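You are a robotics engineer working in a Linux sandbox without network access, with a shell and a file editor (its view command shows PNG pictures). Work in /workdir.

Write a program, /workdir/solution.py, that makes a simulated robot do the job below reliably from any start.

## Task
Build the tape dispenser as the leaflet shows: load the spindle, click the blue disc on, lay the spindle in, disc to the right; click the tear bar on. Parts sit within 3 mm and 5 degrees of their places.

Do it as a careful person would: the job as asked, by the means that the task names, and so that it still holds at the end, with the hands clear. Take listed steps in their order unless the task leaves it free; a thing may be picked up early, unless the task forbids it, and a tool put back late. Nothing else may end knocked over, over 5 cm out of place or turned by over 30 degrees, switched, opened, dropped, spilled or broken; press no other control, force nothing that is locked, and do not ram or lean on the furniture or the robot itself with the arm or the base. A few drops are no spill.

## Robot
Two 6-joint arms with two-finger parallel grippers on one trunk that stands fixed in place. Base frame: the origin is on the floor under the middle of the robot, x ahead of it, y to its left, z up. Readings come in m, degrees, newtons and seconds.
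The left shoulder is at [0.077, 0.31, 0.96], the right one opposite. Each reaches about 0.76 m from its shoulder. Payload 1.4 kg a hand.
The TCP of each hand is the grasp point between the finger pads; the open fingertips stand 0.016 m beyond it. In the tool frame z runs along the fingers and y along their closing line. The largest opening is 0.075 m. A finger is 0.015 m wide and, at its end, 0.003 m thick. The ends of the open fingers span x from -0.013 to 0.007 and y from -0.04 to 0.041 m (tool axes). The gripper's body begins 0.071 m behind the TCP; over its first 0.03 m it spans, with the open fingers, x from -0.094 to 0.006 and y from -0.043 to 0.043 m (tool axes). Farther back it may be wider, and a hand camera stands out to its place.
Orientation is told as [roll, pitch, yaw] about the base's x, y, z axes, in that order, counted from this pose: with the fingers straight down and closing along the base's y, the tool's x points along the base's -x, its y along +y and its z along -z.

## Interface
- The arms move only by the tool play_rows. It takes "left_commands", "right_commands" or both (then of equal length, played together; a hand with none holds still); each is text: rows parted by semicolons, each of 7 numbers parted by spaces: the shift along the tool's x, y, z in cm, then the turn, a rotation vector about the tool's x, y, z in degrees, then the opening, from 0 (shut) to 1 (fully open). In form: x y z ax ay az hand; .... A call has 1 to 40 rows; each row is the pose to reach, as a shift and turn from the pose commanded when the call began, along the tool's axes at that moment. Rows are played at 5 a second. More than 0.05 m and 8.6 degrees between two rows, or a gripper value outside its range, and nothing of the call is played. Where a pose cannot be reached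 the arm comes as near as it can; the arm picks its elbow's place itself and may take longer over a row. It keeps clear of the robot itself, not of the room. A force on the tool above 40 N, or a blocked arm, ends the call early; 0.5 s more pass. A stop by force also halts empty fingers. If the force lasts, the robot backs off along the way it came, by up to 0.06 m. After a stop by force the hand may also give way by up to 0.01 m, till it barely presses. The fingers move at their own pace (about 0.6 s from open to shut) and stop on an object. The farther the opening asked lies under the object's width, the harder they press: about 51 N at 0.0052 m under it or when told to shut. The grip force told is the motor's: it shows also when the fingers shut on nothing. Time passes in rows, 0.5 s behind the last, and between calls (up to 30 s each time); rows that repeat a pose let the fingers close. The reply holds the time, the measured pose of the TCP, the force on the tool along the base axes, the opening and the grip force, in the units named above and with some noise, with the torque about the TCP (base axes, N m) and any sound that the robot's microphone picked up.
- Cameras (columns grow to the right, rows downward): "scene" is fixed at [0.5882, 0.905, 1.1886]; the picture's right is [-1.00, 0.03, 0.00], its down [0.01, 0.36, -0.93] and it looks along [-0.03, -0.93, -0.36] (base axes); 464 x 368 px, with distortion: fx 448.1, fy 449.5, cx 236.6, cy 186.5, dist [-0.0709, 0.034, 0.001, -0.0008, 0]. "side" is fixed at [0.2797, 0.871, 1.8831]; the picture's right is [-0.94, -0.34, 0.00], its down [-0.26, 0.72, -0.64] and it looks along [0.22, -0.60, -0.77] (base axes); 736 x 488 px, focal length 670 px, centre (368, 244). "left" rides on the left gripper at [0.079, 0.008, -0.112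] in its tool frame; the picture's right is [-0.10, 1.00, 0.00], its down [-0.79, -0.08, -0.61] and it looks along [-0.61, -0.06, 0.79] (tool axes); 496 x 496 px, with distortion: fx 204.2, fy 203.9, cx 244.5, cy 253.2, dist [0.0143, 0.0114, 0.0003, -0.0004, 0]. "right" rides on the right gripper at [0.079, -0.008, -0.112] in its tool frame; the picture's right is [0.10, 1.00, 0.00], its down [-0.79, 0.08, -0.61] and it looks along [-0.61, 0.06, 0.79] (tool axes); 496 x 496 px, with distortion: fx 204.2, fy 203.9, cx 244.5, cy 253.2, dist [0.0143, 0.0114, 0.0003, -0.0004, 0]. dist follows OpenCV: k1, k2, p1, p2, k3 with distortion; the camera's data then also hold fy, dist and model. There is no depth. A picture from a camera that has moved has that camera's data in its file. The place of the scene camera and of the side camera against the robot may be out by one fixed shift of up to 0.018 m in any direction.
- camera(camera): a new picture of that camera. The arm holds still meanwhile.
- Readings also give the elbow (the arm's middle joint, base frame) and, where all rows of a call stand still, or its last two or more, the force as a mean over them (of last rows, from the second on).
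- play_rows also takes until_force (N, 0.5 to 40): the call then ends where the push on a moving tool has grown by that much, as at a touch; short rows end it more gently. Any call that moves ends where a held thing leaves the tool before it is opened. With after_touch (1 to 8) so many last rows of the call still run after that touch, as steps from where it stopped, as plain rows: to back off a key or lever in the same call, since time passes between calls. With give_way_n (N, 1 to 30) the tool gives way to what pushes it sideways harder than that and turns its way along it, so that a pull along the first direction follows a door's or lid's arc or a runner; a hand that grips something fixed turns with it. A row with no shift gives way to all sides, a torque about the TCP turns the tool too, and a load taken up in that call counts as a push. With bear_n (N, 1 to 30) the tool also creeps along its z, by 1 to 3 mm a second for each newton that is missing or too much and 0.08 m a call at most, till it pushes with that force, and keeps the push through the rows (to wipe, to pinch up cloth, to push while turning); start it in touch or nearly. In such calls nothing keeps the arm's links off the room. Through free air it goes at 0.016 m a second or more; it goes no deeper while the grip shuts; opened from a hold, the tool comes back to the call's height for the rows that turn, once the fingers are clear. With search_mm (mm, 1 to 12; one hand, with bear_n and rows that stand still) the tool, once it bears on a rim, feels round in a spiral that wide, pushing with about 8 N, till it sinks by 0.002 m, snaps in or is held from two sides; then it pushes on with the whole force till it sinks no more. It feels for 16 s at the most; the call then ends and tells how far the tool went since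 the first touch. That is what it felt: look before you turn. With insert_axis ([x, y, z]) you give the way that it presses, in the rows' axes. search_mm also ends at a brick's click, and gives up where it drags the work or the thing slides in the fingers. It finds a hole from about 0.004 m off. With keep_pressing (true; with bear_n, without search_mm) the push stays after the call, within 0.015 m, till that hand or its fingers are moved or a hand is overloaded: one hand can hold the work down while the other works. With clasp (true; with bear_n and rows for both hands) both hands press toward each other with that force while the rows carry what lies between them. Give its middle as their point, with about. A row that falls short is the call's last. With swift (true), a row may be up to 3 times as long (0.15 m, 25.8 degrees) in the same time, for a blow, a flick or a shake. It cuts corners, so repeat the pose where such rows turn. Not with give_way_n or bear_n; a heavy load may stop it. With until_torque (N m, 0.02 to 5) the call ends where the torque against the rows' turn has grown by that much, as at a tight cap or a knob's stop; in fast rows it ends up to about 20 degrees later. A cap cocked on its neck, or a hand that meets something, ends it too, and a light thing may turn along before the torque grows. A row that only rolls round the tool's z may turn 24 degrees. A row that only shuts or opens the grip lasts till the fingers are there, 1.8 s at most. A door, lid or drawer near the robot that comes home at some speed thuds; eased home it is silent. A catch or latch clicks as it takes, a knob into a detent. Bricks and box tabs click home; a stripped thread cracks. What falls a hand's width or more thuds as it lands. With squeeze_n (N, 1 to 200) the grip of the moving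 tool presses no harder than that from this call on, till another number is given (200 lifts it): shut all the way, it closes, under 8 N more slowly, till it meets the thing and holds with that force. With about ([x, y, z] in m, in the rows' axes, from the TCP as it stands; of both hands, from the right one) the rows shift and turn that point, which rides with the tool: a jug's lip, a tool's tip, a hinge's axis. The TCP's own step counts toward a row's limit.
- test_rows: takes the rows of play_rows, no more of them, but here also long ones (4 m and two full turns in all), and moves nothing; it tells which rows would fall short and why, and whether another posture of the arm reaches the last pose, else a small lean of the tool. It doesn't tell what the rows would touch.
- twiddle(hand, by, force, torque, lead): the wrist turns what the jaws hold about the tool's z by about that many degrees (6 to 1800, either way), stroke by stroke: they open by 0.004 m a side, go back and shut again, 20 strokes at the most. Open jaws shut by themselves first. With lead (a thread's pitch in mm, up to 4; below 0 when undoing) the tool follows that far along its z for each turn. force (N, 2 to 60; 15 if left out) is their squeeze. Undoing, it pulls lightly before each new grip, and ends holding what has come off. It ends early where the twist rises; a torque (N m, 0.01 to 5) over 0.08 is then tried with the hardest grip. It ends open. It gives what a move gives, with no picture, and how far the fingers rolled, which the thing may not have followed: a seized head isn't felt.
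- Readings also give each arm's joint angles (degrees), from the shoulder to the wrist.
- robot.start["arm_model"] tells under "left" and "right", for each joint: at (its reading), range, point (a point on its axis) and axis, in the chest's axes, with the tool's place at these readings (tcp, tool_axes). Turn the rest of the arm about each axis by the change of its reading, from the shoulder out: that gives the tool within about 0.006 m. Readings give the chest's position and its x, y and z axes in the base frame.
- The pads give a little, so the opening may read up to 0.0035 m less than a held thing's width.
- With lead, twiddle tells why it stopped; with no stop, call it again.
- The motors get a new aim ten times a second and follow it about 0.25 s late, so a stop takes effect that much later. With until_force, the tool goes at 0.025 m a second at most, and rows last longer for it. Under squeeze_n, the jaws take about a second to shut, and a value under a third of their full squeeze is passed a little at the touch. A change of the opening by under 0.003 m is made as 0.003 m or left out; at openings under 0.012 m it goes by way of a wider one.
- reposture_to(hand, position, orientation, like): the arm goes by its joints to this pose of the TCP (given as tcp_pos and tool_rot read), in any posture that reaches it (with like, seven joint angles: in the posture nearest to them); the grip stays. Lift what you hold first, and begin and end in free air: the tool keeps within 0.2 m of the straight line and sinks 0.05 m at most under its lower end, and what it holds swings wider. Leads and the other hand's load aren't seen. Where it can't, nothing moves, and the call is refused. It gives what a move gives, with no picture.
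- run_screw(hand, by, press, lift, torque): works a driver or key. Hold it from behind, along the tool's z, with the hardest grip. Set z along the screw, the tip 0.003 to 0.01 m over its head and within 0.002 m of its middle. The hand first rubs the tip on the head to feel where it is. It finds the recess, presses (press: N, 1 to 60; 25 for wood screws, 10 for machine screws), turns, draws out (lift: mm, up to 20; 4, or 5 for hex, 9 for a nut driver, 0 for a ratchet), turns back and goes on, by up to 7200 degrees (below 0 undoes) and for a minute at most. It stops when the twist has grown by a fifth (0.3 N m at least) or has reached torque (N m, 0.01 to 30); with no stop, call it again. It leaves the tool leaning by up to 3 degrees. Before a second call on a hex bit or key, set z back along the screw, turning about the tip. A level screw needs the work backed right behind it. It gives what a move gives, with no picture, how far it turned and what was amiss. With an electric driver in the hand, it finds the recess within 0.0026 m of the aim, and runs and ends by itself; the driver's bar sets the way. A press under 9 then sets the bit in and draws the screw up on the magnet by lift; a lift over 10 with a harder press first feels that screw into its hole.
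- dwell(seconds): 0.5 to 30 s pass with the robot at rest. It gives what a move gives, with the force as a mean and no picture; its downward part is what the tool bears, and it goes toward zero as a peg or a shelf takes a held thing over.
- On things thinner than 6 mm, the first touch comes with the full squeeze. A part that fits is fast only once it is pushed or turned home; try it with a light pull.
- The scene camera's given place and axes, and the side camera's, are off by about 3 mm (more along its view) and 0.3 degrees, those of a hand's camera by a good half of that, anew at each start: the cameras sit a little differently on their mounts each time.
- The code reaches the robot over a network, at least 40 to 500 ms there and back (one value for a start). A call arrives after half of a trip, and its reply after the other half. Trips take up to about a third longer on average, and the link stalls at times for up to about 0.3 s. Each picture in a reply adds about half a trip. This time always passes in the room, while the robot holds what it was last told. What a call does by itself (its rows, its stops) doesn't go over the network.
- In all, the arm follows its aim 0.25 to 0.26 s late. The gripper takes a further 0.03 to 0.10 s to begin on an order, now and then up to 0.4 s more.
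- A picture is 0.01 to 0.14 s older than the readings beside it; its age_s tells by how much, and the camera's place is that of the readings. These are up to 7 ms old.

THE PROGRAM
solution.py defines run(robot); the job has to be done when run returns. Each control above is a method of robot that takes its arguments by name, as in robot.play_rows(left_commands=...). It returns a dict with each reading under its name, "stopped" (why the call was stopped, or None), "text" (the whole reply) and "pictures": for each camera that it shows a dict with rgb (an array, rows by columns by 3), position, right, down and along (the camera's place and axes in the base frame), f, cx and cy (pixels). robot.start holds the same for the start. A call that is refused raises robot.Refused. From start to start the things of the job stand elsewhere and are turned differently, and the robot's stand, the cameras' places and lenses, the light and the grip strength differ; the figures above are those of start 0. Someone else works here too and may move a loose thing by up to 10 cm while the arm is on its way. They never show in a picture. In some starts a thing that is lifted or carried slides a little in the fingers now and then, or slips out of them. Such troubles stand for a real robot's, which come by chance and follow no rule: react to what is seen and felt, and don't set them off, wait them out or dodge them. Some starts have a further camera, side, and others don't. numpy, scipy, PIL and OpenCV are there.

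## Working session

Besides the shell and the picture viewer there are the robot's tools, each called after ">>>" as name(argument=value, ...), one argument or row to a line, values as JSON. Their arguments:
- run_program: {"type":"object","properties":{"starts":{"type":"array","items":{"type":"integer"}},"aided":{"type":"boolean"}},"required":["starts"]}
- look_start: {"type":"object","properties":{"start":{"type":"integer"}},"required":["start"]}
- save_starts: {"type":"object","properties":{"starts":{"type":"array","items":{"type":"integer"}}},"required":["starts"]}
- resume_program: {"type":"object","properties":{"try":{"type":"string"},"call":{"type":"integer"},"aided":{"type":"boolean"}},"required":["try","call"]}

Start 0 reads:
time_s: 0.0
left_tcp_pos: [0.2648, 0.4539, 0.9799]
left_tool_rot: [0.1, 0.6, 0.5]
left_contact_force: [0.9, -0.2, -0.4]
left_torque: [-0.02, -0.01, 0.01]
left_opening: 0.0749
left_gripper_force: 0.1
left_joint angles: [-31.6, 4.8, 0.0, 99.7, 75.9, 90.4, -31.0]
left_elbow: [0.0959, 0.322, 1.223]
right_tcp_pos: [0.2541, -0.4656, 1.0223]
right_tool_rot: [-0.3, 0.0, -0.6]
right_contact_force: [0.6, -0.8, -0.1]
right_torque: [-0.01, 0.01, 0.03]
right_opening: 0.0749
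right_gripper_force: 0.0
right_joint angles: [-34.7, 4.4, 0.0, 90.4, 85.0, 90.2, -34.1]
right_elbow: [0.0931, -0.323, 1.2229]
chest position: [-0.0, -0.0003, 0.96]
chest axes: [[1.0, -0.0002, 0.0], [0.0002, 1.0, 0.0], [0.0, 0.0, 1.0]]
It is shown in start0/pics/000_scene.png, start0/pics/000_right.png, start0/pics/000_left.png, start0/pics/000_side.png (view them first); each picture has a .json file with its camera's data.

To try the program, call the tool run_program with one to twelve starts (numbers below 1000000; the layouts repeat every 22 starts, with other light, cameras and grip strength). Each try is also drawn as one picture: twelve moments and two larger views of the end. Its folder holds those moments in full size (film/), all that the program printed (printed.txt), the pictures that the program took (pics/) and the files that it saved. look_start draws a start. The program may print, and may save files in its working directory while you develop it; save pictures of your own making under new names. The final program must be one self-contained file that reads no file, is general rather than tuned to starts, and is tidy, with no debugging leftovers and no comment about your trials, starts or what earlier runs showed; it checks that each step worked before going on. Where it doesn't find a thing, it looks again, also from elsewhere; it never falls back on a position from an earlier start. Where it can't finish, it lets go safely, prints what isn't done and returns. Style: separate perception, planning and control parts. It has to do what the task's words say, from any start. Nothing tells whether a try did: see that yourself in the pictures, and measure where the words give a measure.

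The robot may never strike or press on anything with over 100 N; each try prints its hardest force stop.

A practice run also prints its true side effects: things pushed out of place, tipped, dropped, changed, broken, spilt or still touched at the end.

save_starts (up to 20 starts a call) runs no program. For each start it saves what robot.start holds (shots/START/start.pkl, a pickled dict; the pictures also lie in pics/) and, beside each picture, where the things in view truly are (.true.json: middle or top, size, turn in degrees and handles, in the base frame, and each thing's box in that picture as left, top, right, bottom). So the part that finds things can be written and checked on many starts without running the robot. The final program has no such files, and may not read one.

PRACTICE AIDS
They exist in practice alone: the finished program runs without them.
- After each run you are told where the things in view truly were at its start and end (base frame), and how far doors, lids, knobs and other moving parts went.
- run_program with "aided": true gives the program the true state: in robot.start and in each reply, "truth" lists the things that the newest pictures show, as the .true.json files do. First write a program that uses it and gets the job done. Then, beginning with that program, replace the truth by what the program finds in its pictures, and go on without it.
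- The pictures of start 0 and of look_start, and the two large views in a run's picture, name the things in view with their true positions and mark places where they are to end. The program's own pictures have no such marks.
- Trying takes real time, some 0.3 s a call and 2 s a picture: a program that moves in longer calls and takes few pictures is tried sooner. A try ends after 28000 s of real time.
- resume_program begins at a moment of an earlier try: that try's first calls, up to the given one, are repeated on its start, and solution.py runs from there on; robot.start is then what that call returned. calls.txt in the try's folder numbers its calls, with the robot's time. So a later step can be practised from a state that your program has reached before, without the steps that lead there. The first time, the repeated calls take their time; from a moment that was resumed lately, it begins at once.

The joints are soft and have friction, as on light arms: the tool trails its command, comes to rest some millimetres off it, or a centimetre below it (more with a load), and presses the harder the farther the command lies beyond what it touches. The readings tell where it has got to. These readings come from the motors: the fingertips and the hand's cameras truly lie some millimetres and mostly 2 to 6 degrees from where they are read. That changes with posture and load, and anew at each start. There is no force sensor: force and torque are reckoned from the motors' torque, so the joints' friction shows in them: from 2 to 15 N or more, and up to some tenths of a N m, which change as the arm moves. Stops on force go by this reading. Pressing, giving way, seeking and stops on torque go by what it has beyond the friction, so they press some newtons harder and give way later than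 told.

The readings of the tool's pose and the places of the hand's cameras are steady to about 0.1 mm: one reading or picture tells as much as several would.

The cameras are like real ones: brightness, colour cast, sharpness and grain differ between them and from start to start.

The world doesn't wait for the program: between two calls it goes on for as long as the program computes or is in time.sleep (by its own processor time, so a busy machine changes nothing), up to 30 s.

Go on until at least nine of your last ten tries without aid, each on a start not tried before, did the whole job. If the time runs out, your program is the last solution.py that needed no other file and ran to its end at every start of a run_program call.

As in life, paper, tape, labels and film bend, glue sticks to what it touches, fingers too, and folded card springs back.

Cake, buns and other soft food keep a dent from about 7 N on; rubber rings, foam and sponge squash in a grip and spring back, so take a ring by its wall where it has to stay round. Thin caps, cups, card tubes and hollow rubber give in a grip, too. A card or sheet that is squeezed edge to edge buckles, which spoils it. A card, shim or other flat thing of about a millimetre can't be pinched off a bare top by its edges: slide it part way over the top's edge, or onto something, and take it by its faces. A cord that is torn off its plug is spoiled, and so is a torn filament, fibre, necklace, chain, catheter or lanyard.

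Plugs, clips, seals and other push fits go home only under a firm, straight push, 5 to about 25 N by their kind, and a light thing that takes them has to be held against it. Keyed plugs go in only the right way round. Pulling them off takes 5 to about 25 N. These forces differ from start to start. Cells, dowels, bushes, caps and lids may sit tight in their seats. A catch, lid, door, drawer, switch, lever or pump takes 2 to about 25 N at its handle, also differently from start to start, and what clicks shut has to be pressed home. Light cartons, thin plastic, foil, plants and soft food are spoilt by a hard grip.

```bash
cd /workdir; ls -laR . | head -50; nproc; free -g; python3 -c "import numpy, scipy, cv2, PIL; print(numpy.__version__, scipy.__version__, cv2.__version__, PIL.__version__)"; python3 --version; for f in start0/pics/*.json; do echo $f; cat $f; echo; done
```

```text
.:
total 16
drwxr-xr-x  4 agent agent 4096 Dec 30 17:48 .
drwxr-xr-x 22 root  root  4096 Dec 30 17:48 ..
drwxr-xr-x  2 agent agent 4096 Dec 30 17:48 pics
drwxr-xr-x  3 agent agent 4096 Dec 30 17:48 start0

./pics:
total 8
drwxr-xr-x 2 agent agent 4096 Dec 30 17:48 .
drwxr-xr-x 4 agent agent 4096 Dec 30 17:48 ..

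./start0:
total 12
drwxr-xr-x 3 agent agent 4096 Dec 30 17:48 .
drwxr-xr-x 4 agent agent 4096 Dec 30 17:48 ..
drwxr-xr-x 2 agent agent 4096 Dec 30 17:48 pics

./start0/pics:
total 1516
drwxr-xr-x 2 agent agent   4096 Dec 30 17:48 .
drwxr-xr-x 3 agent agent   4096 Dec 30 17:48 ..
-rw-r--r-- 1 agent agent    275 Jan  1  1970 000_left.json
-rw-r--r-- 1 agent agent 316967 Jan  1  1970 000_left.png
-rw-r--r-- 1 agent agent    278 Jan  1  1970 000_right.json
-rw-r--r-- 1 agent agent 305140 Jan  1  1970 000_right.png
-rw-r--r-- 1 agent agent    272 Jan  1  1970 000_scene.json
-rw-r--r-- 1 agent agent 260960 Jan  1  1970 000_scene.png
-rw-r--r-- 1 agent agent    198 Jan  1  1970 000_side.json
-rw-r--r-- 1 agent agent 636060 Jan  1  1970 000_side.png
2
               total        used        free      shared  buff/cache   available
Mem:               3           0           3           0           0           3
Swap:              0           0           0
2.3.5 1.16.1 4.12.0 12.3.0
Python 3.13.15
start0/pics/000_left.json
{"position": [0.1866, 0.4602, 1.093], "right": [0.0885, 0.9961, 0.0013], "down": [0.7943, -0.0714, 0.6032], "along": [0.601, -0.0522, -0.7975], "f": 204.2, "cx": 244.5, "cy": 253.2, "fy": 203.9, "dist": [0.0143, 0.0114, 0.0003, -0.0004, 0], "model": "radial", "age_s": 0.043}
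start0/pics/000_right.json
{"position": [0.1745, -0.4719, 1.1348], "right": [-0.0869, 0.9962, -0.0043], "down": [0.7882, 0.0714, 0.6114], "along": [0.6094, 0.0497, -0.7913], "f": 204.2, "cx": 244.5, "cy": 253.2, "fy": 203.9, "dist": [0.0143, 0.0114, 0.0003, -0.0004, 0], "model": "radial", "age_s": 0.027}
start0/pics/000_scene.json
{"position": [0.5882, 0.905, 1.1886], "right": [-0.9995, 0.033, 0.0], "down": [0.012, 0.3627, -0.9318], "along": [-0.0307, -0.9313, -0.3629], "f": 448.1, "cx": 236.6, "cy": 186.5, "fy": 449.5, "dist": [-0.0709, 0.034, 0.001, -0.0008, 0], "model": "radial", "age_s": 0.036}
start0/pics/000_side.json
{"position": [0.2797, 0.871, 1.8831], "right": [-0.9416, -0.3368, 0.0], "down": [-0.2588, 0.7237, -0.6397], "along": [0.2154, -0.6024, -0.7686], "f": 670.4, "cx": 368.0, "cy": 244.0, "age_s": 0.034}
```

View /workdir/start0/pics/000_scene.png

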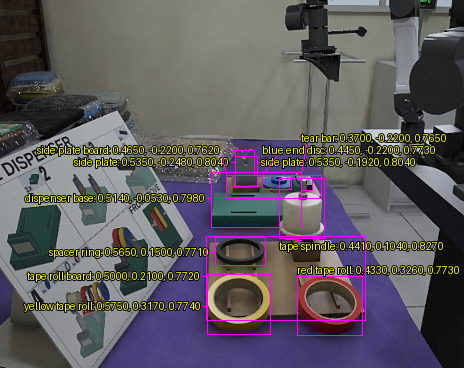

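View /workdir/start0/pics/000_side.png

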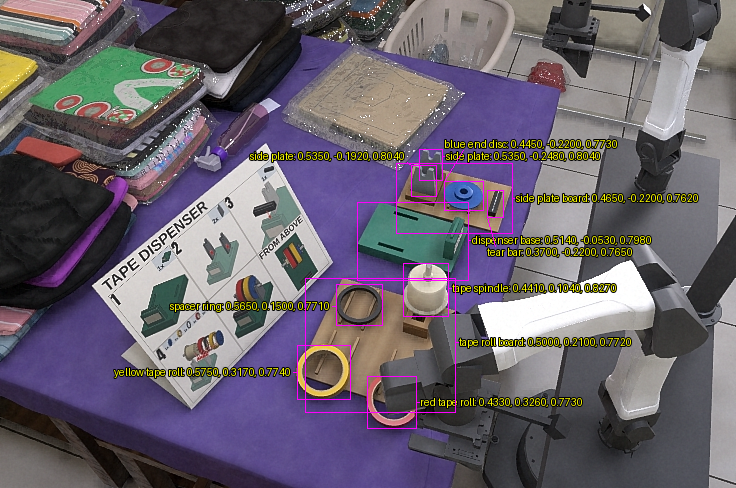

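View /workdir/start0/pics/000_left.png

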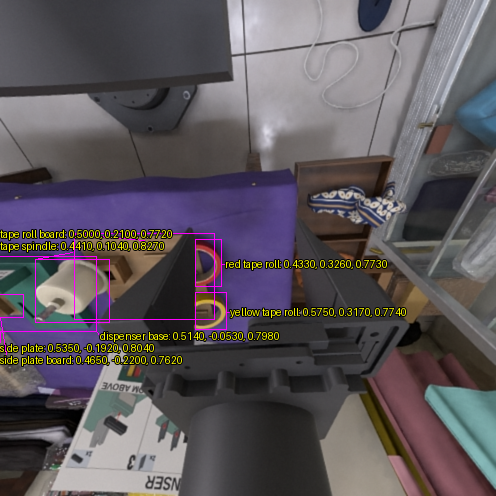

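View /workdir/start0/pics/000_right.png

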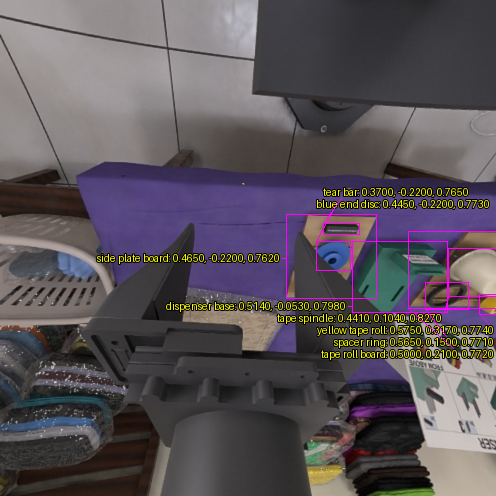

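>>> save_starts(
  starts=[0,1,2,3,4,5,6,7,8,9,10,11,12,13,14,15,16,17,18,19],
)

```text
shots/0: start.pkl, pics/000_scene.true.json, pics/000_right.true.json, pics/000_left.true.json, pics/000_side.true.json
shots/1: start.pkl, pics/000_scene.true.json, pics/000_right.true.json, pics/000_left.true.json, pics/000_side.true.json
shots/2: start.pkl, pics/000_scene.true.json, pics/000_right.true.json, pics/000_left.true.json, pics/000_side.true.json
shots/3: start.pkl, pics/000_scene.true.json, pics/000_right.true.json, pics/000_left.true.json, pics/000_side.true.json
shots/4: start.pkl, pics/000_scene.true.json, pics/000_right.true.json, pics/000_left.true.json, pics/000_side.true.json
shots/5: start.pkl, pics/000_scene.true.json, pics/000_right.true.json, pics/000_left.true.json, pics/000_side.true.json
shots/6: start.pkl, pics/000_scene.true.json, pics/000_right.true.json, pics/000_left.true.json, pics/000_side.true.json
shots/7: start.pkl, pics/000_scene.true.json, pics/000_right.true.json, pics/000_left.true.json, pics/000_side.true.json
shots/8: start.pkl, pics/000_scene.true.json, pics/000_right.true.json, pics/000_left.true.json, pics/000_side.true.json
shots/9: start.pkl, pics/000_scene.true.json, pics/000_right.true.json, pics/000_left.true.json, pics/000_side.true.json
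shots/10: start.pkl, pics/000_scene.true.json, pics/000_right.true.json, pics/000_left.true.json, pics/000_side.true.json
shots/11: start.pkl, pics/000_scene.true.json, pics/000_right.true.json, pics/000_left.true.json, pics/000_side.true.json
shots/12: start.pkl, pics/000_scene.true.json, pics/000_right.true.json, pics/000_left.true.json, pics/000_side.true.json
shots/13: start.pkl, pics/000_scene.true.json, pics/000_right.true.json, pics/000_left.true.json, pics/000_side.true.json
shots/14: start.pkl, pics/000_scene.true.json, pics/000_right.true.json, pics/000_left.true.json, pics/000_side.true.json
shots/15: start.pkl, pics/000_scene.true.json, pics/000_right.true.json, pics/000_left.true.json, pics/000_side.true.json
shots/16: start.pkl, pics/000_scene.true.json, pics/000_right.true.json, pics/000_left.true.json, pics/000_side.true.json
shots/17: start.pkl, pics/000_scene.true.json, pics/000_right.true.json, pics/000_left.true.json, pics/000_side.true.json
shots/18: start.pkl, pics/000_scene.true.json, pics/000_right.true.json, pics/000_left.true.json, pics/000_side.true.json
shots/19: start.pkl, pics/000_scene.true.json, pics/000_right.true.json, pics/000_left.true.json, pics/000_side.true.json
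```

```bash
cd /workdir; ls -R shots | head -40; cat shots/0/pics/*side.true.json; echo; python3 -c "
import pickle
d=pickle.load(open('shots/0/start.pkl','rb'))
for k,v in d.items():
    if k=='pictures':
        for c,p in v.items(): print(c,{kk:(vv.shape if kk=='rgb' else vv) for kk,vv in p.items()})
    else: print(k,':',v)
"
```

```text
shots:
0
1
10
11
12
13
14
15
16
17
18
19
2
3
4
5
6
7
8
9

shots/0:
pics
start.pkl

shots/0/pics:
000_left.json
000_left.png
000_left.true.json
000_right.json
000_right.png
000_right.true.json
000_scene.json
000_scene.png
000_scene.true.json
000_side.json
000_side.png
000_side.true.json

{"time_s": 0.0, "things": [{"name": "dispenser base", "centre": [0.514, -0.053, 0.798], "size": [0.132, 0.21, 0.097], "yaw": -92.0, "tilt": 0, "foot_top_z": [0.75, 0.847], "box": [357, 202, 468, 280]}, {"name": "side plate", "centre": [0.535, -0.192, 0.804], "size": [0.008, 0.056, 0.093], "yaw": -90.0, "tilt": 0, "foot_top_z": [0.758, 0.851], "box": [411, 165, 436, 196]}, {"name": "side plate", "centre": [0.535, -0.248, 0.804], "size": [0.008, 0.056, 0.093], "yaw": -90.0, "tilt": 0, "foot_top_z": [0.758, 0.851], "box": [419, 149, 442, 180]}, {"name": "tape spindle", "centre": [0.441, 0.104, 0.827], "size": [0.09, 0.09, 0.139], "yaw": 88.0, "tilt": 0, "foot_top_z": [0.758, 0.897], "box": [403, 263, 448, 316]}, {"name": "red tape roll", "centre": [0.433, 0.326, 0.773], "size": [0.097, 0.097, 0.024], "yaw": -178.0, "tilt": 13, "foot_top_z": [0.749, 0.796], "box": [367, 376, 416, 428]}, {"name": "yellow tape roll", "centre": [0.575, 0.317, 0.774], "size": [0.097, 0.097, 0.024], "yaw": -59.0, "tilt": 15, "foot_top_z": [0.745, 0.804], "box": [297, 345, 350, 399]}, {"name": "spacer ring", "centre": [0.565, 0.15, 0.771], "size": [0.092, 0.092, 0.01], "yaw":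 -90.0, "tilt": 0, "foot_top_z": [0.766, 0.776], "box": [336, 284, 382, 325]}, {"name": "blue end disc", "centre": [0.445, -0.22, 0.773], "size": [0.09, 0.09, 0.014], "yaw": -90.0, "tilt": 0, "foot_top_z": [0.766, 0.78], "box": [444, 181, 483, 210]}, {"name": "tear bar", "centre": [0.37, -0.22, 0.765], "size": [0.07, 0.018, 0.015], "yaw": -90.0, "tilt": 0, "foot_top_z": [0.758, 0.773], "box": [487, 190, 503, 217]}, {"name": "tape roll board", "centre": [0.5, 0.21, 0.772], "size": [0.24, 0.25, 0.044], "yaw": -90.0, "tilt": 0, "foot_top_z": [0.75, 0.793], "box": [305, 278, 455, 412]}, {"name": "side plate board", "centre": [0.465, -0.22, 0.762], "size": [0.15, 0.24, 0.024], "yaw": -90.0, "tilt": 0, "foot_top_z": [0.75, 0.774], "box": [396, 163, 512, 233]}]}
stopped : None
text : time_s: 0.0
left_tcp_pos: [0.2648, 0.4539, 0.9799]
left_tool_rot: [0.1, 0.6, 0.5]
left_contact_force: [0.9, -0.2, -0.4]
left_torque: [-0.02, -0.01, 0.01]
left_opening: 0.0749
left_gripper_force: 0.1
left_joint angles: [-31.6, 4.8, 0.0, 99.7, 75.9, 90.4, -31.0]
left_elbow: [0.0959, 0.322, 1.223]
right_tcp_pos: [0.2541, -0.4656, 1.0223]
right_tool_rot: [-0.3, 0.0, -0.6]
right_contact_force: [0.6, -0.8, -0.1]
right_torque: [-0.01, 0.01, 0.03]
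right_opening: 0.0749
right_gripper_force: 0.0
right_joint angles: [-34.7, 4.4, 0.0, 90.4, 85.0, 90.2, -34.1]
right_elbow: [0.0931, -0.323, 1.2229]
chest position: [-0.0, -0.0003, 0.96]
chest axes: [[1.0, -0.0002, 0.0], [0.0002, 1.0, 0.0], [0.0, 0.0, 1.0]]
time_s : 0.0
left_tcp_pos : [0.2648, 0.4539, 0.9799]
left_tool_rot : [0.1, 0.6, 0.5]
left_contact_force : [0.9, -0.2, -0.4]
left_torque : [-0.02, -0.01, 0.01]
left_opening : 0.0749
left_gripper_force : 0.1
left_joint angles : [-31.6, 4.8, 0.0, 99.7, 75.9, 90.4, -31.0]
left_elbow : [0.0959, 0.322, 1.223]
right_tcp_pos : [0.2541, -0.4656, 1.0223]
right_tool_rot : [-0.3, 0.0, -0.6]
right_contact_force : [0.6, -0.8, -0.1]
right_torque : [-0.01, 0.01, 0.03]
right_opening : 0.0749
right_gripper_force : 0.0
right_joint angles : [-34.7, 4.4, 0.0, 90.4, 85.0, 90.2, -34.1]
right_elbow : [0.0931, -0.323, 1.2229]
chest position : [-0.0, -0.0003, 0.96]
chest axes : [[1.0, -0.0002, 0.0], [0.0002, 1.0, 0.0], [0.0, 0.0, 1.0]]
scene {'position': array([0.5882, 0.905 , 1.1886]), 'right': array([-0.9995,  0.033 ,  0.    ]), 'down': array([ 0.012 ,  0.3627, -0.9318]), 'along': array([-0.0307, -0.9313, -0.3629]), 'f': 448.1, 'cx': 236.6, 'cy': 186.5, 'fy': 449.5, 'dist': array([-0.0709,  0.034 ,  0.001 , -0.0008,  0.    ]), 'model': 'radial', 'age_s': 0.036, 'rgb': (368, 464, 3)}
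right {'position': array([ 0.1745, -0.4719,  1.1348]), 'right': array([-0.0869,  0.9962, -0.0043]), 'down': array([0.7882, 0.0714, 0.6114]), 'along': array([ 0.6094,  0.0497, -0.7913]), 'f': 204.2, 'cx': 244.5, 'cy': 253.2, 'fy': 203.9, 'dist': array([ 0.0143,  0.0114,  0.0003, -0.0004,  0.    ]), 'model': 'radial', 'age_s': 0.027, 'rgb': (496, 496, 3)}
left {'position': array([0.1866, 0.4602, 1.093 ]), 'right': array([0.0885, 0.9961, 0.0013]), 'down': array([ 0.7943, -0.0714,  0.6032]), 'along': array([ 0.601 , -0.0522, -0.7975]), 'f': 204.2, 'cx': 244.5, 'cy': 253.2, 'fy': 203.9, 'dist': array([ 0.0143,  0.0114,  0.0003, -0.0004,  0.    ]), 'model': 'radial', 'age_s': 0.043, 'rgb': (496, 496, 3)}
side {'position': array([0.2797, 0.871 , 1.8831]), 'right': array([-0.9416, -0.3368,  0.    ]), 'down': array([-0.2588,  0.7237, -0.6397]), 'along': array([ 0.2154, -0.6024, -0.7686]), 'f': 670.4, 'cx': 368.0, 'cy': 244.0, 'age_s': 0.034, 'rgb': (488, 736, 3)}
arm_model : {'left': {'at': [-31.56, 4.84, 0.0, 99.68, 75.94, 90.4, -31.04], 'range': [[-148.0, 173.0], [-88.0, 118.0], [0.0, 0.0], [2.0, 175.0], [-88.0, 88.0], [2.0, 178.0], [-118.0, 118.0]], 'point': [[0.06, 0.3, -0.0409], [0.0771, 0.3104, 0.0], [0.0771, 0.3104, 0.0], [0.096, 0.3221, 0.2631], [0.311, 0.4541, 0.2597], [0.3441, 0.4745, 0.1854], [0.3101, 0.4539, 0.1504]], 'axis': [[0.0, 0.0, -1.0], [-0.5234, 0.8521, 0.0], [0.0, 0.0, 0.0], [-0.5234, 0.8521, 0.0], [-0.5234, 0.8521, 0.0], [0.8521, 0.5234, -0.0081], [0.0105, -0.0017, 0.9999]], 'slides': [False, False, False, False, False, False, False], 'tcp': [0.2647, 0.4537, 0.0199], 'tool_axes': [[-0.9999, -0.0091, 0.0105], [-0.009, 1.0, 0.0018], [-0.0105, 0.0017, -0.9999]]}, 'right': {'at': [-34.74, 4.4, 0.0, 90.38, 85.04, 90.25, -34.12], 'range': [[-148.0, 173.0], [-88.0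, 118.0], [0.0, 0.0], [2.0, 175.0], [-88.0, 88.0], [2.0, 178.0], [-118.0, 118.0]], 'point': [[0.06, -0.3, -0.0409], [0.0765, -0.3114, 0.0], [0.0765, -0.3114, 0.0], [0.0931, -0.3229, 0.2632], [0.2979, -0.4649, 0.3026], [0.3305, -0.4875, 0.2287], [0.298, -0.4652, 0.1933]], 'axis': [[0.0, 0.0, 1.0], [0.5698, 0.8218, 0.0], [0.0, 0.0, 0.0], [0.5698, 0.8218, 0.0], [0.5698, 0.8218, 0.0], [-0.8218, 0.5698, -0.0031], [0.0001, -0.0053, -1.0]], 'slides': [False, False, False, False, False, False, False], 'tcp': [0.254, -0.4654, 0.0623], 'tool_axes': [[-0.9999, 0.0108, -0.0001], [0.0108, 0.9999, -0.0053], [0.0001, -0.0053, -1.0]]}}
```

>>> save_starts(
  starts=[20,21,22,23,24,25,26,27,28,29,30,31,32,33,34,35,36,37,38,39],
)

```text
shots/20: start.pkl, pics/000_scene.true.json, pics/000_right.true.json, pics/000_left.true.json, pics/000_side.true.json
shots/21: start.pkl, pics/000_scene.true.json, pics/000_right.true.json, pics/000_left.true.json, pics/000_side.true.json
shots/22: start.pkl, pics/000_scene.true.json, pics/000_right.true.json, pics/000_left.true.json, pics/000_side.true.json
shots/23: start.pkl, pics/000_scene.true.json, pics/000_right.true.json, pics/000_left.true.json, pics/000_side.true.json
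shots/24: start.pkl, pics/000_scene.true.json, pics/000_right.true.json, pics/000_left.true.json, pics/000_side.true.json
shots/25: start.pkl, pics/000_scene.true.json, pics/000_right.true.json, pics/000_left.true.json, pics/000_side.true.json
shots/26: start.pkl, pics/000_scene.true.json, pics/000_right.true.json, pics/000_left.true.json, pics/000_side.true.json
shots/27: start.pkl, pics/000_scene.true.json, pics/000_right.true.json, pics/000_left.true.json, pics/000_side.true.json
shots/28: start.pkl, pics/000_scene.true.json, pics/000_right.true.json, pics/000_left.true.json, pics/000_side.true.json
shots/29: start.pkl, pics/000_scene.true.json, pics/000_right.true.json, pics/000_left.true.json, pics/000_side.true.json
shots/30: start.pkl, pics/000_scene.true.json, pics/000_right.true.json, pics/000_left.true.json, pics/000_side.true.json
shots/31: start.pkl, pics/000_scene.true.json, pics/000_right.true.json, pics/000_left.true.json, pics/000_side.true.json
shots/32: start.pkl, pics/000_scene.true.json, pics/000_right.true.json, pics/000_left.true.json, pics/000_side.true.json
shots/33: start.pkl, pics/000_scene.true.json, pics/000_right.true.json, pics/000_left.true.json, pics/000_side.true.json
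shots/34: start.pkl, pics/000_scene.true.json, pics/000_right.true.json, pics/000_left.true.json, pics/000_side.true.json
shots/35: start.pkl, pics/000_scene.true.json, pics/000_right.true.json, pics/000_left.true.json, pics/000_side.true.json
shots/36: start.pkl, pics/000_scene.true.json, pics/000_right.true.json, pics/000_left.true.json, pics/000_side.true.json
shots/37: start.pkl, pics/000_scene.true.json, pics/000_right.true.json, pics/000_left.true.json, pics/000_side.true.json
shots/38: start.pkl, pics/000_scene.true.json, pics/000_right.true.json, pics/000_left.true.json, pics/000_side.true.json
shots/39: start.pkl, pics/000_scene.true.json, pics/000_right.true.json, pics/000_left.true.json, pics/000_side.true.json
```

```bash
cd /workdir; mkdir -p v; cat > lib.py <<'E'
import pickle, json, glob, os, numpy as np, cv2
from PIL import Image
def st(i): return pickle.load(open(f'/workdir/shots/{i}/start.pkl','rb'))
def truth(i):
    out={}
    for f in sorted(glob.glob(f'/workdir/shots/{i}/pics/*.true.json')):
        for t in json.load(open(f))['things']:
            out[(t['name'],tuple(t['centre']))]=t
    return list(out.values())
def crop(rgb,box,s):
    x0,y0,x1,y1=box
    return cv2.resize(rgb[y0:y1,x0:x1],None,fx=s,fy=s,interpolation=cv2.INTER_CUBIC)
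def save(name,img): Image.fromarray(img).save('/workdir/v/'+name+'.png')
def grid(imgs,n):
    h=max(i.shape[0] for i in imgs); w=max(i.shape[1] for i in imgs)
    rows=(len(imgs)+n-1)//n
    out=np.zeros((rows*h,n*w,3),np.uint8)
    for k,i in enumerate(imgs): out[k//n*h:k//n*h+i.shape[0],k%n*w:k%n*w+i.shape[1]]=i
    return out
E
python3 -c "
from lib import *
d=st(0)
save('a',crop(d['pictures']['side']['rgb'],(80,130,350,420),4))
save('b',crop(d['pictures']['side']['rgb'],(280,130,530,440),4))
for i in range(20):
    d=st(i); print(i,{c:p['rgb'].shape[:2] for c,p in d['pictures'].items()}, d['pictures']['scene']['position'])
    print('   ',' | '.join('%s %s %d'%(t['name'].replace('tape ','').replace('dispenser ',''),' '.join('%.3f'%v for v in t['centre']),t['yaw']) for t in sorted(truth(i),key=lambda t:t['name'])))
"
```

```text
0 {'scene': (368, 464), 'right': (496, 496), 'left': (496, 496), 'side': (488, 736)} [0.5882 0.905  1.1886]
    blue end disc 0.445 -0.220 0.773 -90 | base 0.514 -0.053 0.798 -92 | red roll 0.433 0.326 0.773 -178 | side plate 0.535 -0.192 0.804 -90 | side plate 0.535 -0.248 0.804 -90 | side plate board 0.465 -0.220 0.762 -90 | spacer ring 0.565 0.150 0.771 -90 | roll board 0.500 0.210 0.772 -90 | spindle 0.441 0.104 0.827 88 | tear bar 0.370 -0.220 0.765 -90 | yellow roll 0.575 0.317 0.774 -59
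1 {'scene': (368, 464), 'right': (496, 496), 'left': (496, 496), 'side': (488, 736)} [-0.0376  0.82    1.249 ]
    blue end disc 0.395 -0.170 0.773 -90 | base 0.532 0.041 0.798 86 | red roll 0.301 0.324 0.768 173 | side plate 0.485 -0.142 0.804 -90 | side plate 0.485 -0.198 0.804 -90 | side plate board 0.415 -0.170 0.762 -90 | spacer ring 0.498 0.199 0.771 -94 | roll board 0.437 0.263 0.772 -94 | spindle 0.327 0.158 0.827 -8 | tear bar 0.302 -0.148 0.765 -118 | yellow roll 0.471 0.353 0.774 -166
2 {'scene': (368, 464), 'right': (496, 496), 'left': (496, 496), 'side': (488, 736)} [ 0.055  -0.8081  1.1852]Traceback (most recent call last):
  File "<string>", line 8, in <module>
    print('   ',' | '.join('%s %s %d'%(t['name'].replace('tape ','').replace('dispenser ',''),' '.join('%.3f'%v for v in t['centre']),t['yaw']) for t in sorted(truth(i),key=lambda t:t['name'])))
                ~~~~~~~~~~^^^^^^^^^^^^^^^^^^^^^^^^^^^^^^^^^^^^^^^^^^^^^^^^^^^^^^^^^^^^^^^^^^^^^^^^^^^^^^^^^^^^^^^^^^^^^^^^^^^^^^^^^^^^^^^^^^^^^^^^^^^^^^^^^^^^^^^^^^^^^^^^^^^^^^^^^^^^^^^^^^^^^^^
  File "<string>", line 8, in <genexpr>
    print('   ',' | '.join('%s %s %d'%(t['name'].replace('tape ','').replace('dispenser ',''),' '.join('%.3f'%v for v in t['centre']),t['yaw']) for t in sorted(truth(i),key=lambda t:t['name'])))
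                                                                                                                                      ~^^^^^^^
KeyError: 'yaw'
```

View /workdir/v/a.png

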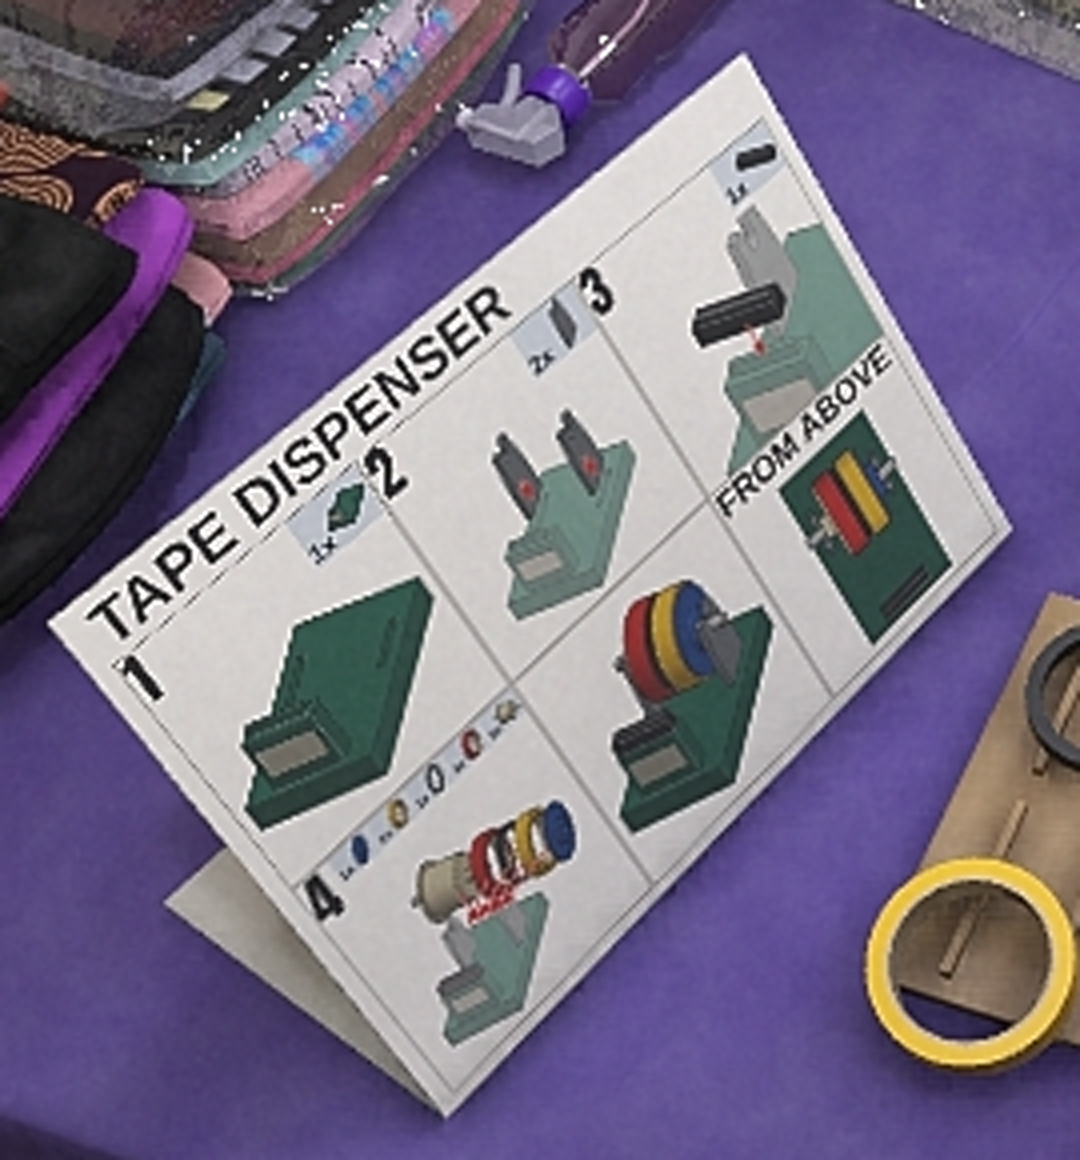

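View /workdir/v/b.png

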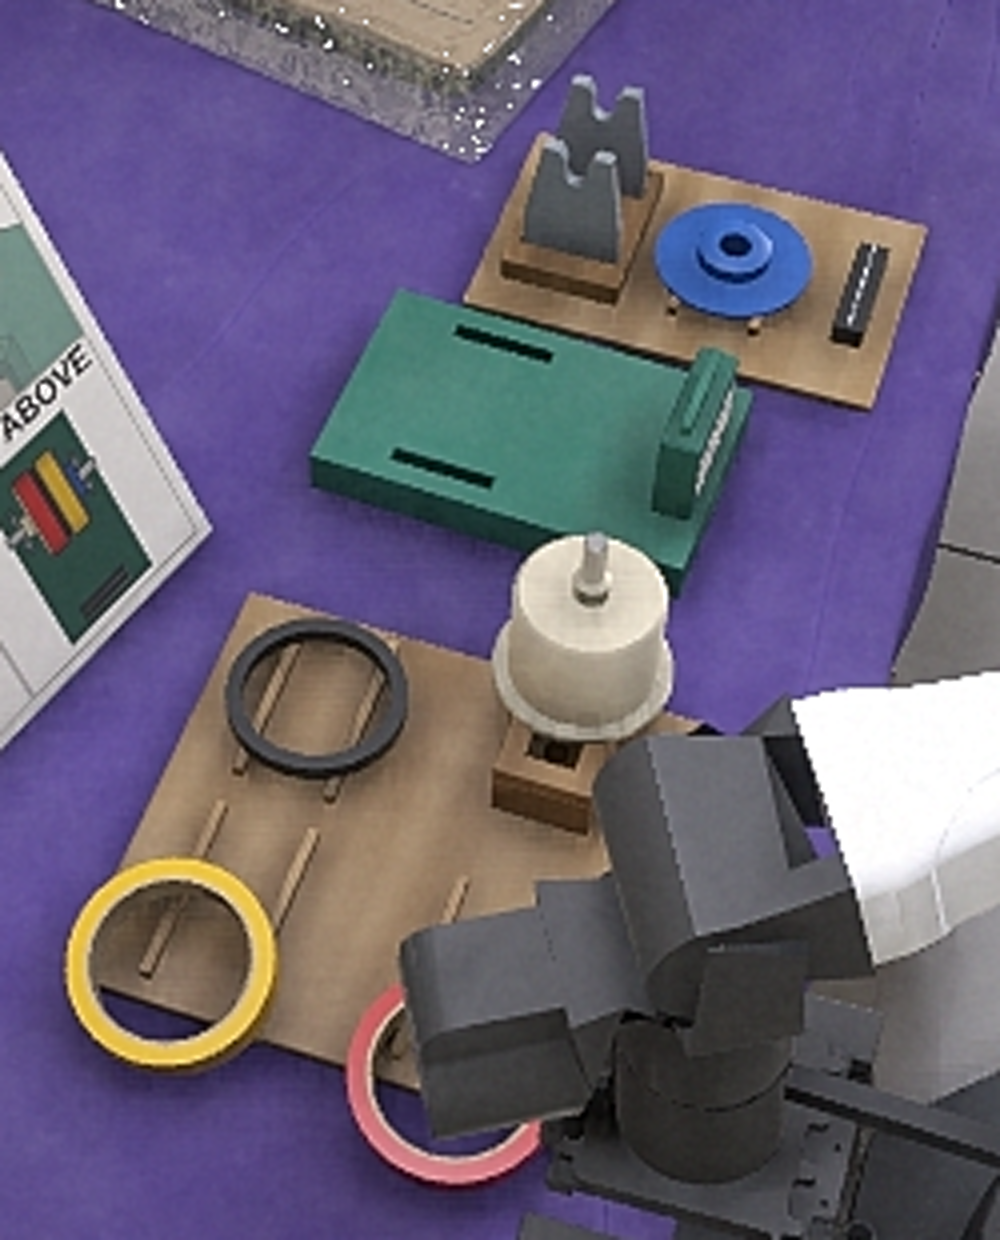

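```bash
cd /workdir; python3 -c "
from lib import *
for i in range(40):
    d=st(i); print(i,{c:p['rgb'].shape[:2] for c,p in d['pictures'].items() if c in('scene','side')}, d['pictures']['scene']['position'], d['pictures'].get('side',{}).get('position'), d['chest position'])
    if i<24: print('   ',' | '.join('%s %s %s/%s'%(t['name'].replace('tape ','').replace('dispenser ','').replace('side plate','pl').replace(' end disc','').replace(' ring','').replace(' roll',''),' '.join('%d'%(v*1000) for v in t['centre']),int(t.get('yaw',999)),t.get('tilt')) for t in sorted(truth(i),key=lambda t:t['name'])))
save('a',grid([st(i)['pictures']['side']['rgb'] for i in range(1,7)],2))
save('b',grid([st(i)['pictures']['scene']['rgb'] for i in range(0,12)],4))
"
```

```text
0 {'scene': (368, 464), 'side': (488, 736)} [0.5882 0.905  1.1886] [0.2797 0.871  1.8831] [-0.0, -0.0003, 0.96]
    blue 445 -220 773 -90/0 | base 514 -53 798 -92/0 | red 433 326 773 -178/13 | pl 535 -192 804 -90/0 | pl 535 -248 804 -90/0 | pl board 465 -220 762 -90/0 | spacer 565 150 771 -90/0 | roll board 500 210 772 -90/0 | spindle 441 104 827 88/0 | tear bar 370 -220 765 -90/0 | yellow 575 317 774 -59/15
1 {'scene': (368, 464), 'side': (488, 736)} [-0.0376  0.82    1.249 ] [ 1.2166 -0.0945  1.4554] [-0.0001, -0.0, 0.96]
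    blue 395 -170 773 -90/0 | base 532 41 798 86/0 | red 301 324 768 173/7 | pl 485 -142 804 -90/0 | pl 485 -198 804 -90/0 | pl board 415 -170 762 -90/0 | spacer 498 199 771 -94/0 | roll board 437 263 772 -94/0 | spindle 327 158 827 -8/0 | tear bar 302 -148 765 -118/0 | yellow 471 353 774 -166/7
2 {'scene': (368, 464), 'side': (488, 736)} [ 0.055  -0.8081  1.1852] [ 0.8322 -0.3082  1.637 ] [0.0, 0.0001, 0.96]
    bagged beige trousers 652 -423 779 -103/0 | blue 359 -161 773 -93/0 | base 413 40 798 -84/0 | folded sarong 653 -424 759 -103/0 | open laundry bag 665 -427 771 999/None | red 333 387 772 -149/12 | pl 450 -137 804 -93/0 | pl 448 -193 804 -93/0 | pl board 379 -162 762 -93/0 | spacer 466 206 771 -89/0 | leaflet 711 219 883 -87/0 | roll board 400 265 772 -89/0 | spindle 297 199 827 -82/0 | tear bar 241 -186 759 -93/90 | yellow 464 326 778 -89/0
3 {'scene': (368, 464), 'side': (488, 736)} [0.0113 0.8402 1.1233] [0.714  0.5177 1.5828] [-0.0, -0.0001, 0.9599]
    blue 345 -170 773 -90/0 | base 426 26 798 -69/0 | red 333 392 772 26/12 | pl 435 -142 804 -90/0 | pl 435 -198 804 -90/0 | pl board 365 -170 762 -90/0 | spacer 465 200 771 -90/0 | leaflet 721 177 883 -84/0 | roll board 400 260 772 -90/0 | spindle 340 200 827 -90/0 | tear bar 259 -242 765 -107/0 | yellow 465 320 778 -90/0
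4 {'scene': (368, 464), 'side': (488, 736)} [0.2947 0.9054 1.2703] [-0.4454  1.2265  1.7586] [0.0001, 0.0001, 0.96]
    blue 395 -170 773 -90/0 | base 545 21 798 -93/0 | red 326 336 771 -140/11 | pl 485 -142 804 -90/0 | pl 485 -198 804 -90/0 | pl board 415 -170 762 -90/0 | spacer 515 200 771 -90/0 | roll board 450 260 772 -90/0 | spindle 338 157 827 161/0 | tear bar 273 -184 759 -80/90 | yellow 524 396 772 93/12
5 {'scene': (368, 464), 'side': (488, 736)} [0.1856 0.8472 1.0855] [ 0.7137 -0.7603  1.4212] [0.0, -0.0, 0.9598]
    blue 395 -220 773 -90/0 | base 460 -32 798 108/0 | red 386 327 772 14/13 | pl 485 -192 804 -90/0 | pl 485 -248 804 -90/0 | pl board 415 -220 762 -90/0 | spacer 515 150 771 -90/0 | roll board 450 210 772 -90/0 | spindle 390 150 827 -90/0 | tear bar 322 -199 765 97/0 | yellow 516 342 772 -177/12
6 {'scene': (368, 464), 'side': (488, 736)} [ 0.0464 -1.212   1.1548] [ 0.2897 -1.0249  1.7069] [-0.0001, 0.0, 0.9601]
    blue 445 -220 773 -90/0 | base 543 -48 798 -96/0 | red 350 304 768 -165/7 | pl 535 -192 804 -90/0 | pl 535 -248 804 -90/0 | pl board 465 -220 762 -90/0 | spacer 550 150 771 -94/0 | roll board 489 214 772 -94/0 | spindle 426 159 827 -94/0 | tear bar 332 -269 759 92/90 | yellow 583 319 774 -80/8
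7 {'scene': (368, 464), 'side': (488, 736)} [0.2311 1.562  1.4307] [1.0348 0.4097 1.3648] [0.0002, 0.0001, 0.9599]
    blue 393 -228 773 -4/0 | base 484 -54 798 -94/0 | red 349 226 775 -27/12 | pl 485 -242 804 -90/0 | pl 485 -298 804 -90/0 | pl board 415 -270 762 -90/0 | spacer 515 100 771 -90/0 | roll board 450 160 772 -90/0 | spindle 390 100 827 -90/0 | tear bar 286 -253 764 15/10 | yellow 526 284 773 114/13
8 {'scene': (368, 464), 'side': (488, 736)} [ 0.3499 -0.9096  1.3213] [ 0.0937 -1.1049  2.2192] [-0.0001, 0.0003, 0.96]
    blue 445 -320 773 -90/0 | base 555 -135 798 90/0 | red 415 197 775 -5/6 | pl 535 -292 804 -90/0 | pl 535 -348 804 -90/0 | pl board 465 -320 762 -90/0 | spacer 565 50 771 -90/0 | roll board 500 110 772 -90/0 | spindle 367 7 819 53/0 | tear bar 359 -415 759 -171/90 | yellow 582 227 774 97/15
9 {'scene': (368, 464), 'side': (488, 736)} [0.058  0.7496 1.164 ] [0.8532 0.37   1.5484] [0.0001, 0.0001, 0.9601]
    blue 395 -170 773 -90/0 | base 501 2 798 -89/0 | red 403 300 777 4/8 | pl 485 -142 804 -90/0 | pl 485 -198 804 -90/0 | pl board 415 -170 762 -90/0 | spacer 515 200 771 -90/0 | roll board 450 260 772 -90/0 | spindle 316 140 819 -2/0 | tear bar 304 -267 759 -18/90 | yellow 515 320 778 -90/0
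10 {'scene': (368, 464), 'side': (488, 736)} [0.1633 1.1843 1.3708] [0.8846 0.077  1.6211] [-0.0001, -0.0001, 0.96]
    blue 345 -248 773 176/0 | base 440 -30 798 -90/0 | red 295 227 774 92/12 | pl 435 -192 804 -90/0 | pl 435 -248 804 -90/0 | pl board 365 -220 762 -90/0 | spacer 465 150 771 -90/0 | roll board 400 210 772 -90/0 | spindle 296 99 827 86/0 | tear bar 344 -150 765 72/0 | yellow 463 366 767 20/6
11 {'scene': (368, 464), 'side': (488, 736)} [ 0.1554 -0.7466  1.1128] [0.8793 0.2609 1.5962] [0.0, -0.0002, 0.96]
    blue 395 -270 773 -90/0 | base 469 -90 798 -86/0 | red 339 271 771 -163/11 | pl 485 -242 804 -90/0 | pl 485 -298 804 -90/0 | pl board 415 -270 762 -90/0 | spacer 516 103 771 -92/0 | roll board 453 165 772 -92/0 | spindle 391 107 827 -92/0 | tear bar 289 -292 764 148/12 | yellow 539 263 776 77/7
12 {'scene': (368, 464), 'side': (488, 736)} [0.029  0.8743 1.0967] [0.0476 0.4907 1.6898] [-0.0001, 0.0, 0.9599]
    blue 461 -162 773 -91/0 | base 474 25 798 78/0 | red 391 317 776 -106/12 | pl 552 -136 804 -91/0 | pl 550 -192 804 -91/0 | spacer 558 202 771 -89/0 | roll board 492 260 772 -89/0 | spindle 433 199 827 -89/0 | tear bar 392 -245 764 -92/10 | yellow 573 381 774 -4/14
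13 {'scene': (368, 464), 'side': (488, 736)} [0.0284 0.8546 1.2664] [ 0.9807 -0.8765  1.789 ] [0.0001, 0.0002, 0.96]
    blue 445 -170 773 -90/0 | base 528 22 798 -109/0 | red 360 328 768 -134/7 | pl 535 -142 804 -90/0 | pl 535 -198 804 -90/0 | pl board 465 -170 762 -90/0 | spacer 565 200 771 -90/0 | roll board 500 260 772 -90/0 | spindle 440 200 827 -90/0 | tear bar 347 -208 765 168/0 | yellow 517 352 774 58/8
14 {'scene': (368, 464), 'side': (488, 736)} [0.1336 0.8112 1.0813] [1.0412 0.1468 1.4617] [0.0001, -0.0, 0.96]
    blue 378 -283 768 -7/15 | base 452 -24 798 -83/0 | red 359 317 771 44/11 | pl 485 -192 804 -90/0 | pl 485 -248 804 -90/0 | pl board 415 -220 762 -90/0 | spacer 515 150 771 -90/0 | roll board 450 210 772 -90/0 | spindle 390 150 827 -90/0 | tear bar 325 -178 765 -94/0 | yellow 512 340 772 -163/12
15 {'scene': (368, 464), 'side': (488, 736)} [0.1071 0.7331 1.167 ] [0.9053 0.1271 1.5899] [0.0001, 0.0001, 0.9599]
    blue 388 -266 773 -89/0 | base 457 -67 798 95/0 | red 305 239 768 -147/7 | pl 478 -236 804 -89/0 | pl 479 -292 804 -89/0 | pl board 408 -265 762 -89/0 | spacer 509 99 771 -92/0 | roll board 446 161 772 -92/0 | spindle 336 85 827 -113/0 | tear bar 302 -347 765 78/12 | yellow 471 251 774 173/7
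16 {'scene': (368, 464), 'side': (488, 736)} [0.5339 0.8995 1.3158] [ 0.1012 -0.5225  1.6059] [-0.0002, 0.0, 0.9602]
    blue 447 -114 773 -90/0 | base 555 74 798 -104/0 | red 405 448 771 -59/11 | pl 537 -86 804 -90/0 | pl 537 -142 804 -90/0 | pl board 467 -114 762 -90/0 | spacer 565 250 771 -90/0 | roll board 500 310 772 -90/0 | spindle 440 250 827 -90/0 | tear bar 340 -152 764 165/11 | yellow 588 436 772 14/12
17 {'scene': (368, 464), 'side': (488, 736)} [0.251  0.8228 1.2406] [1.0142 0.1776 1.5028] [0.0001, -0.0001, 0.9599]
    blue 395 -220 773 -90/0 | base 513 -44 798 -92/0 | red 368 361 771 -88/11 | pl 485 -192 804 -90/0 | pl 485 -248 804 -90/0 | pl board 415 -220 762 -90/0 | spacer 516 151 771 -92/0 | roll board 453 213 772 -92/0 | spindle 336 124 827 97/0 | tear bar 316 -294 765 -85/0 | yellow 514 325 773 -41/14
18 {'scene': (368, 464), 'side': (488, 736)} [ 1.1785 -0.3771  1.311 ] [-0.4982  0.9188  2.0027] [-0.0, -0.0, 0.96]
    blue 445 -170 773 -90/0 | base 567 3 798 -96/0 | red 374 280 771 -95/11 | pl 535 -142 804 -90/0 | pl 535 -198 804 -90/0 | pl board 465 -170 762 -90/0 | spacer 565 200 771 -90/0 | roll board 500 260 772 -90/0 | spindle 421 157 827 8/0 | tear bar 369 -239 765 106/0 | yellow 553 406 771 72/11
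19 {'scene': (368, 464), 'side': (488, 736)} [-0.0793 -1.0416  1.3764] [ 0.7334 -0.3459  1.613 ] [-0.0001, -0.0, 0.96]
    blue 345 -320 773 -90/0 | base 475 -131 798 -90/0 | red 309 262 771 20/11 | pl 435 -292 804 -90/0 | pl 435 -348 804 -90/0 | pl board 365 -320 762 -90/0 | spacer 436 49 771 -92/0 | roll board 373 111 772 -92/0 | spindle 311 54 827 -92/0 | tear bar 236 -319 764 145/11 | yellow 441 169 778 -92/0
20 {'scene': (368, 464), 'side': (488, 736)} [0.4389 0.8302 1.2969] [0.0796 0.8202 1.8372] [0.0001, 0.0, 0.9598]
    blue 445 -320 773 -90/0 | base 453 -121 798 -76/0 | red 355 204 767 -175/6 | pl 535 -292 804 -90/0 | pl 535 -348 804 -90/0 | pl board 465 -320 762 -90/0 | spacer 565 50 771 -90/0 | roll board 500 110 772 -90/0 | spindle 390 51 827 -70/0 | tear bar 520 -224 759 172/90 | yellow 587 194 776 135/7
21 {'scene': (368, 464), 'side': (488, 736)} [0.0605 0.852  1.1679] [ 0.8856 -0.3228  1.4588] [-0.0001, -0.0001, 0.96]
    blue 256 -222 765 146/0 | base 473 38 798 -81/0 | red 293 296 774 118/12 | pl 435 -142 804 -90/0 | pl 435 -198 804 -90/0 | pl board 365 -170 762 -90/0 | spacer 465 200 771 -90/0 | roll board 400 260 772 -90/0 | spindle 283 160 827 -99/0 | tear bar 237 -82 759 -147/90 | yellow 475 403 771 -28/11
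22 {'scene': (368, 464), 'side': (488, 736)} [0.5179 0.9076 1.2475] [ 0.5811 -0.6009  1.5274] [0.0, 0.0002, 0.9601]
    blue 445 -220 773 -90/0 | base 514 -53 798 -92/0 | red 433 326 773 -178/13 | pl 535 -192 804 -90/0 | pl 535 -248 804 -90/0 | pl board 465 -220 762 -90/0 | spacer 565 150 771 -90/0 | roll board 500 210 772 -90/0 | spindle 441 104 827 88/0 | tear bar 370 -220 765 -90/0 | yellow 575 317 774 -59/15
23 {'scene': (368, 464), 'side': (488, 736)} [0.24   0.9113 1.2342] [ 0.6316 -0.706   1.6053] [-0.0001, -0.0001, 0.96]
    blue 395 -170 773 -90/0 | base 532 41 798 86/0 | red 301 324 768 173/7 | pl 485 -142 804 -90/0 | pl 485 -198 804 -90/0 | pl board 415 -170 762 -90/0 | spacer 498 199 771 -94/0 | roll board 437 263 772 -94/0 | spindle 327 158 827 -8/0 | tear bar 302 -148 765 -118/0 | yellow 471 353 774 -166/7
24 {'scene': (368, 464), 'side': (488, 736)} [0.1818 0.8985 1.1415] [ 0.8048 -0.2436  1.5262] [-0.0001, -0.0002, 0.9601]
25 {'scene': (368, 464), 'side': (488, 736)} [ 0.1193 -0.7049  1.1063] [0.6702 0.7267 1.4072] [0.0, 0.0002, 0.96]
26 {'scene': (368, 464), 'side': (488, 736)} [0.112  0.8959 1.1783] [0.7816 0.5658 1.5606] [-0.0001, -0.0001, 0.96]
27 {'scene': (368, 464), 'side': (488, 736)} [ 0.849  -0.7466  1.2722] [0.3125 0.6689 1.5704] [0.0001, -0.0001, 0.9599]
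28 {'scene': (368, 464), 'side': (488, 736)} [ 1.1773 -0.9783  1.3138] [0.1618 0.5382 1.6451] [-0.0001, -0.0001, 0.96]
29 {'scene': (368, 464), 'side': (488, 736)} [ 0.0875 -0.6882  1.113 ] [0.292  0.546  1.6151] [0.0, 0.0, 0.96]
30 {'scene': (368, 464), 'side': (488, 736)} [-0.0505 -1.2043  1.248 ] [0.9861 0.5038 1.5065] [-0.0, 0.0001, 0.9598]
31 {'scene': (368, 464), 'side': (488, 736)} [-0.0431  1.1191  1.375 ] [0.9482 0.5628 1.407 ] [0.0, 0.0001, 0.96]
32 {'scene': (368, 464), 'side': (488, 736)} [-0.0201 -0.7888  1.2945] [ 0.6255 -0.8319  1.8853] [-0.0, 0.0001, 0.9601]
33 {'scene': (368, 464), 'side': (488, 736)} [-0.0421 -1.3989  1.4582] [ 0.9511 -0.3902  1.3938] [0.0001, -0.0003, 0.9599]
34 {'scene': (368, 464), 'side': (488, 736)} [1.063  0.6127 1.3083] [-0.4866 -0.9436  2.0505] [-0.0001, 0.0001, 0.96]
35 {'scene': (368, 464), 'side': (488, 736)} [0.0534 0.9046 1.1296] [-0.0716  1.4543  1.7695] [-0.0001, -0.0002, 0.9599]
36 {'scene': (368, 464), 'side': (488, 736)} [-0.0587 -1.0231  1.2132] [ 0.83   -0.5574  1.3417] [-0.0001, -0.0, 0.96]
37 {'scene': (368, 464), 'side': (488, 736)} [-0.0241 -1.2402  1.1512] [ 1.1011 -0.253   1.4308] [-0.0001, -0.0001, 0.9598]
38 {'scene': (368, 464), 'side': (488, 736)} [0.2008 0.934  1.1165] [ 0.7664 -0.5451  1.5914] [-0.0001, -0.0, 0.9601]
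39 {'scene': (368, 464), 'side': (488, 736)} [0.0258 0.7827 1.1061] [ 1.1453 -0.1058  1.4439] [0.0, -0.0, 0.96]
```

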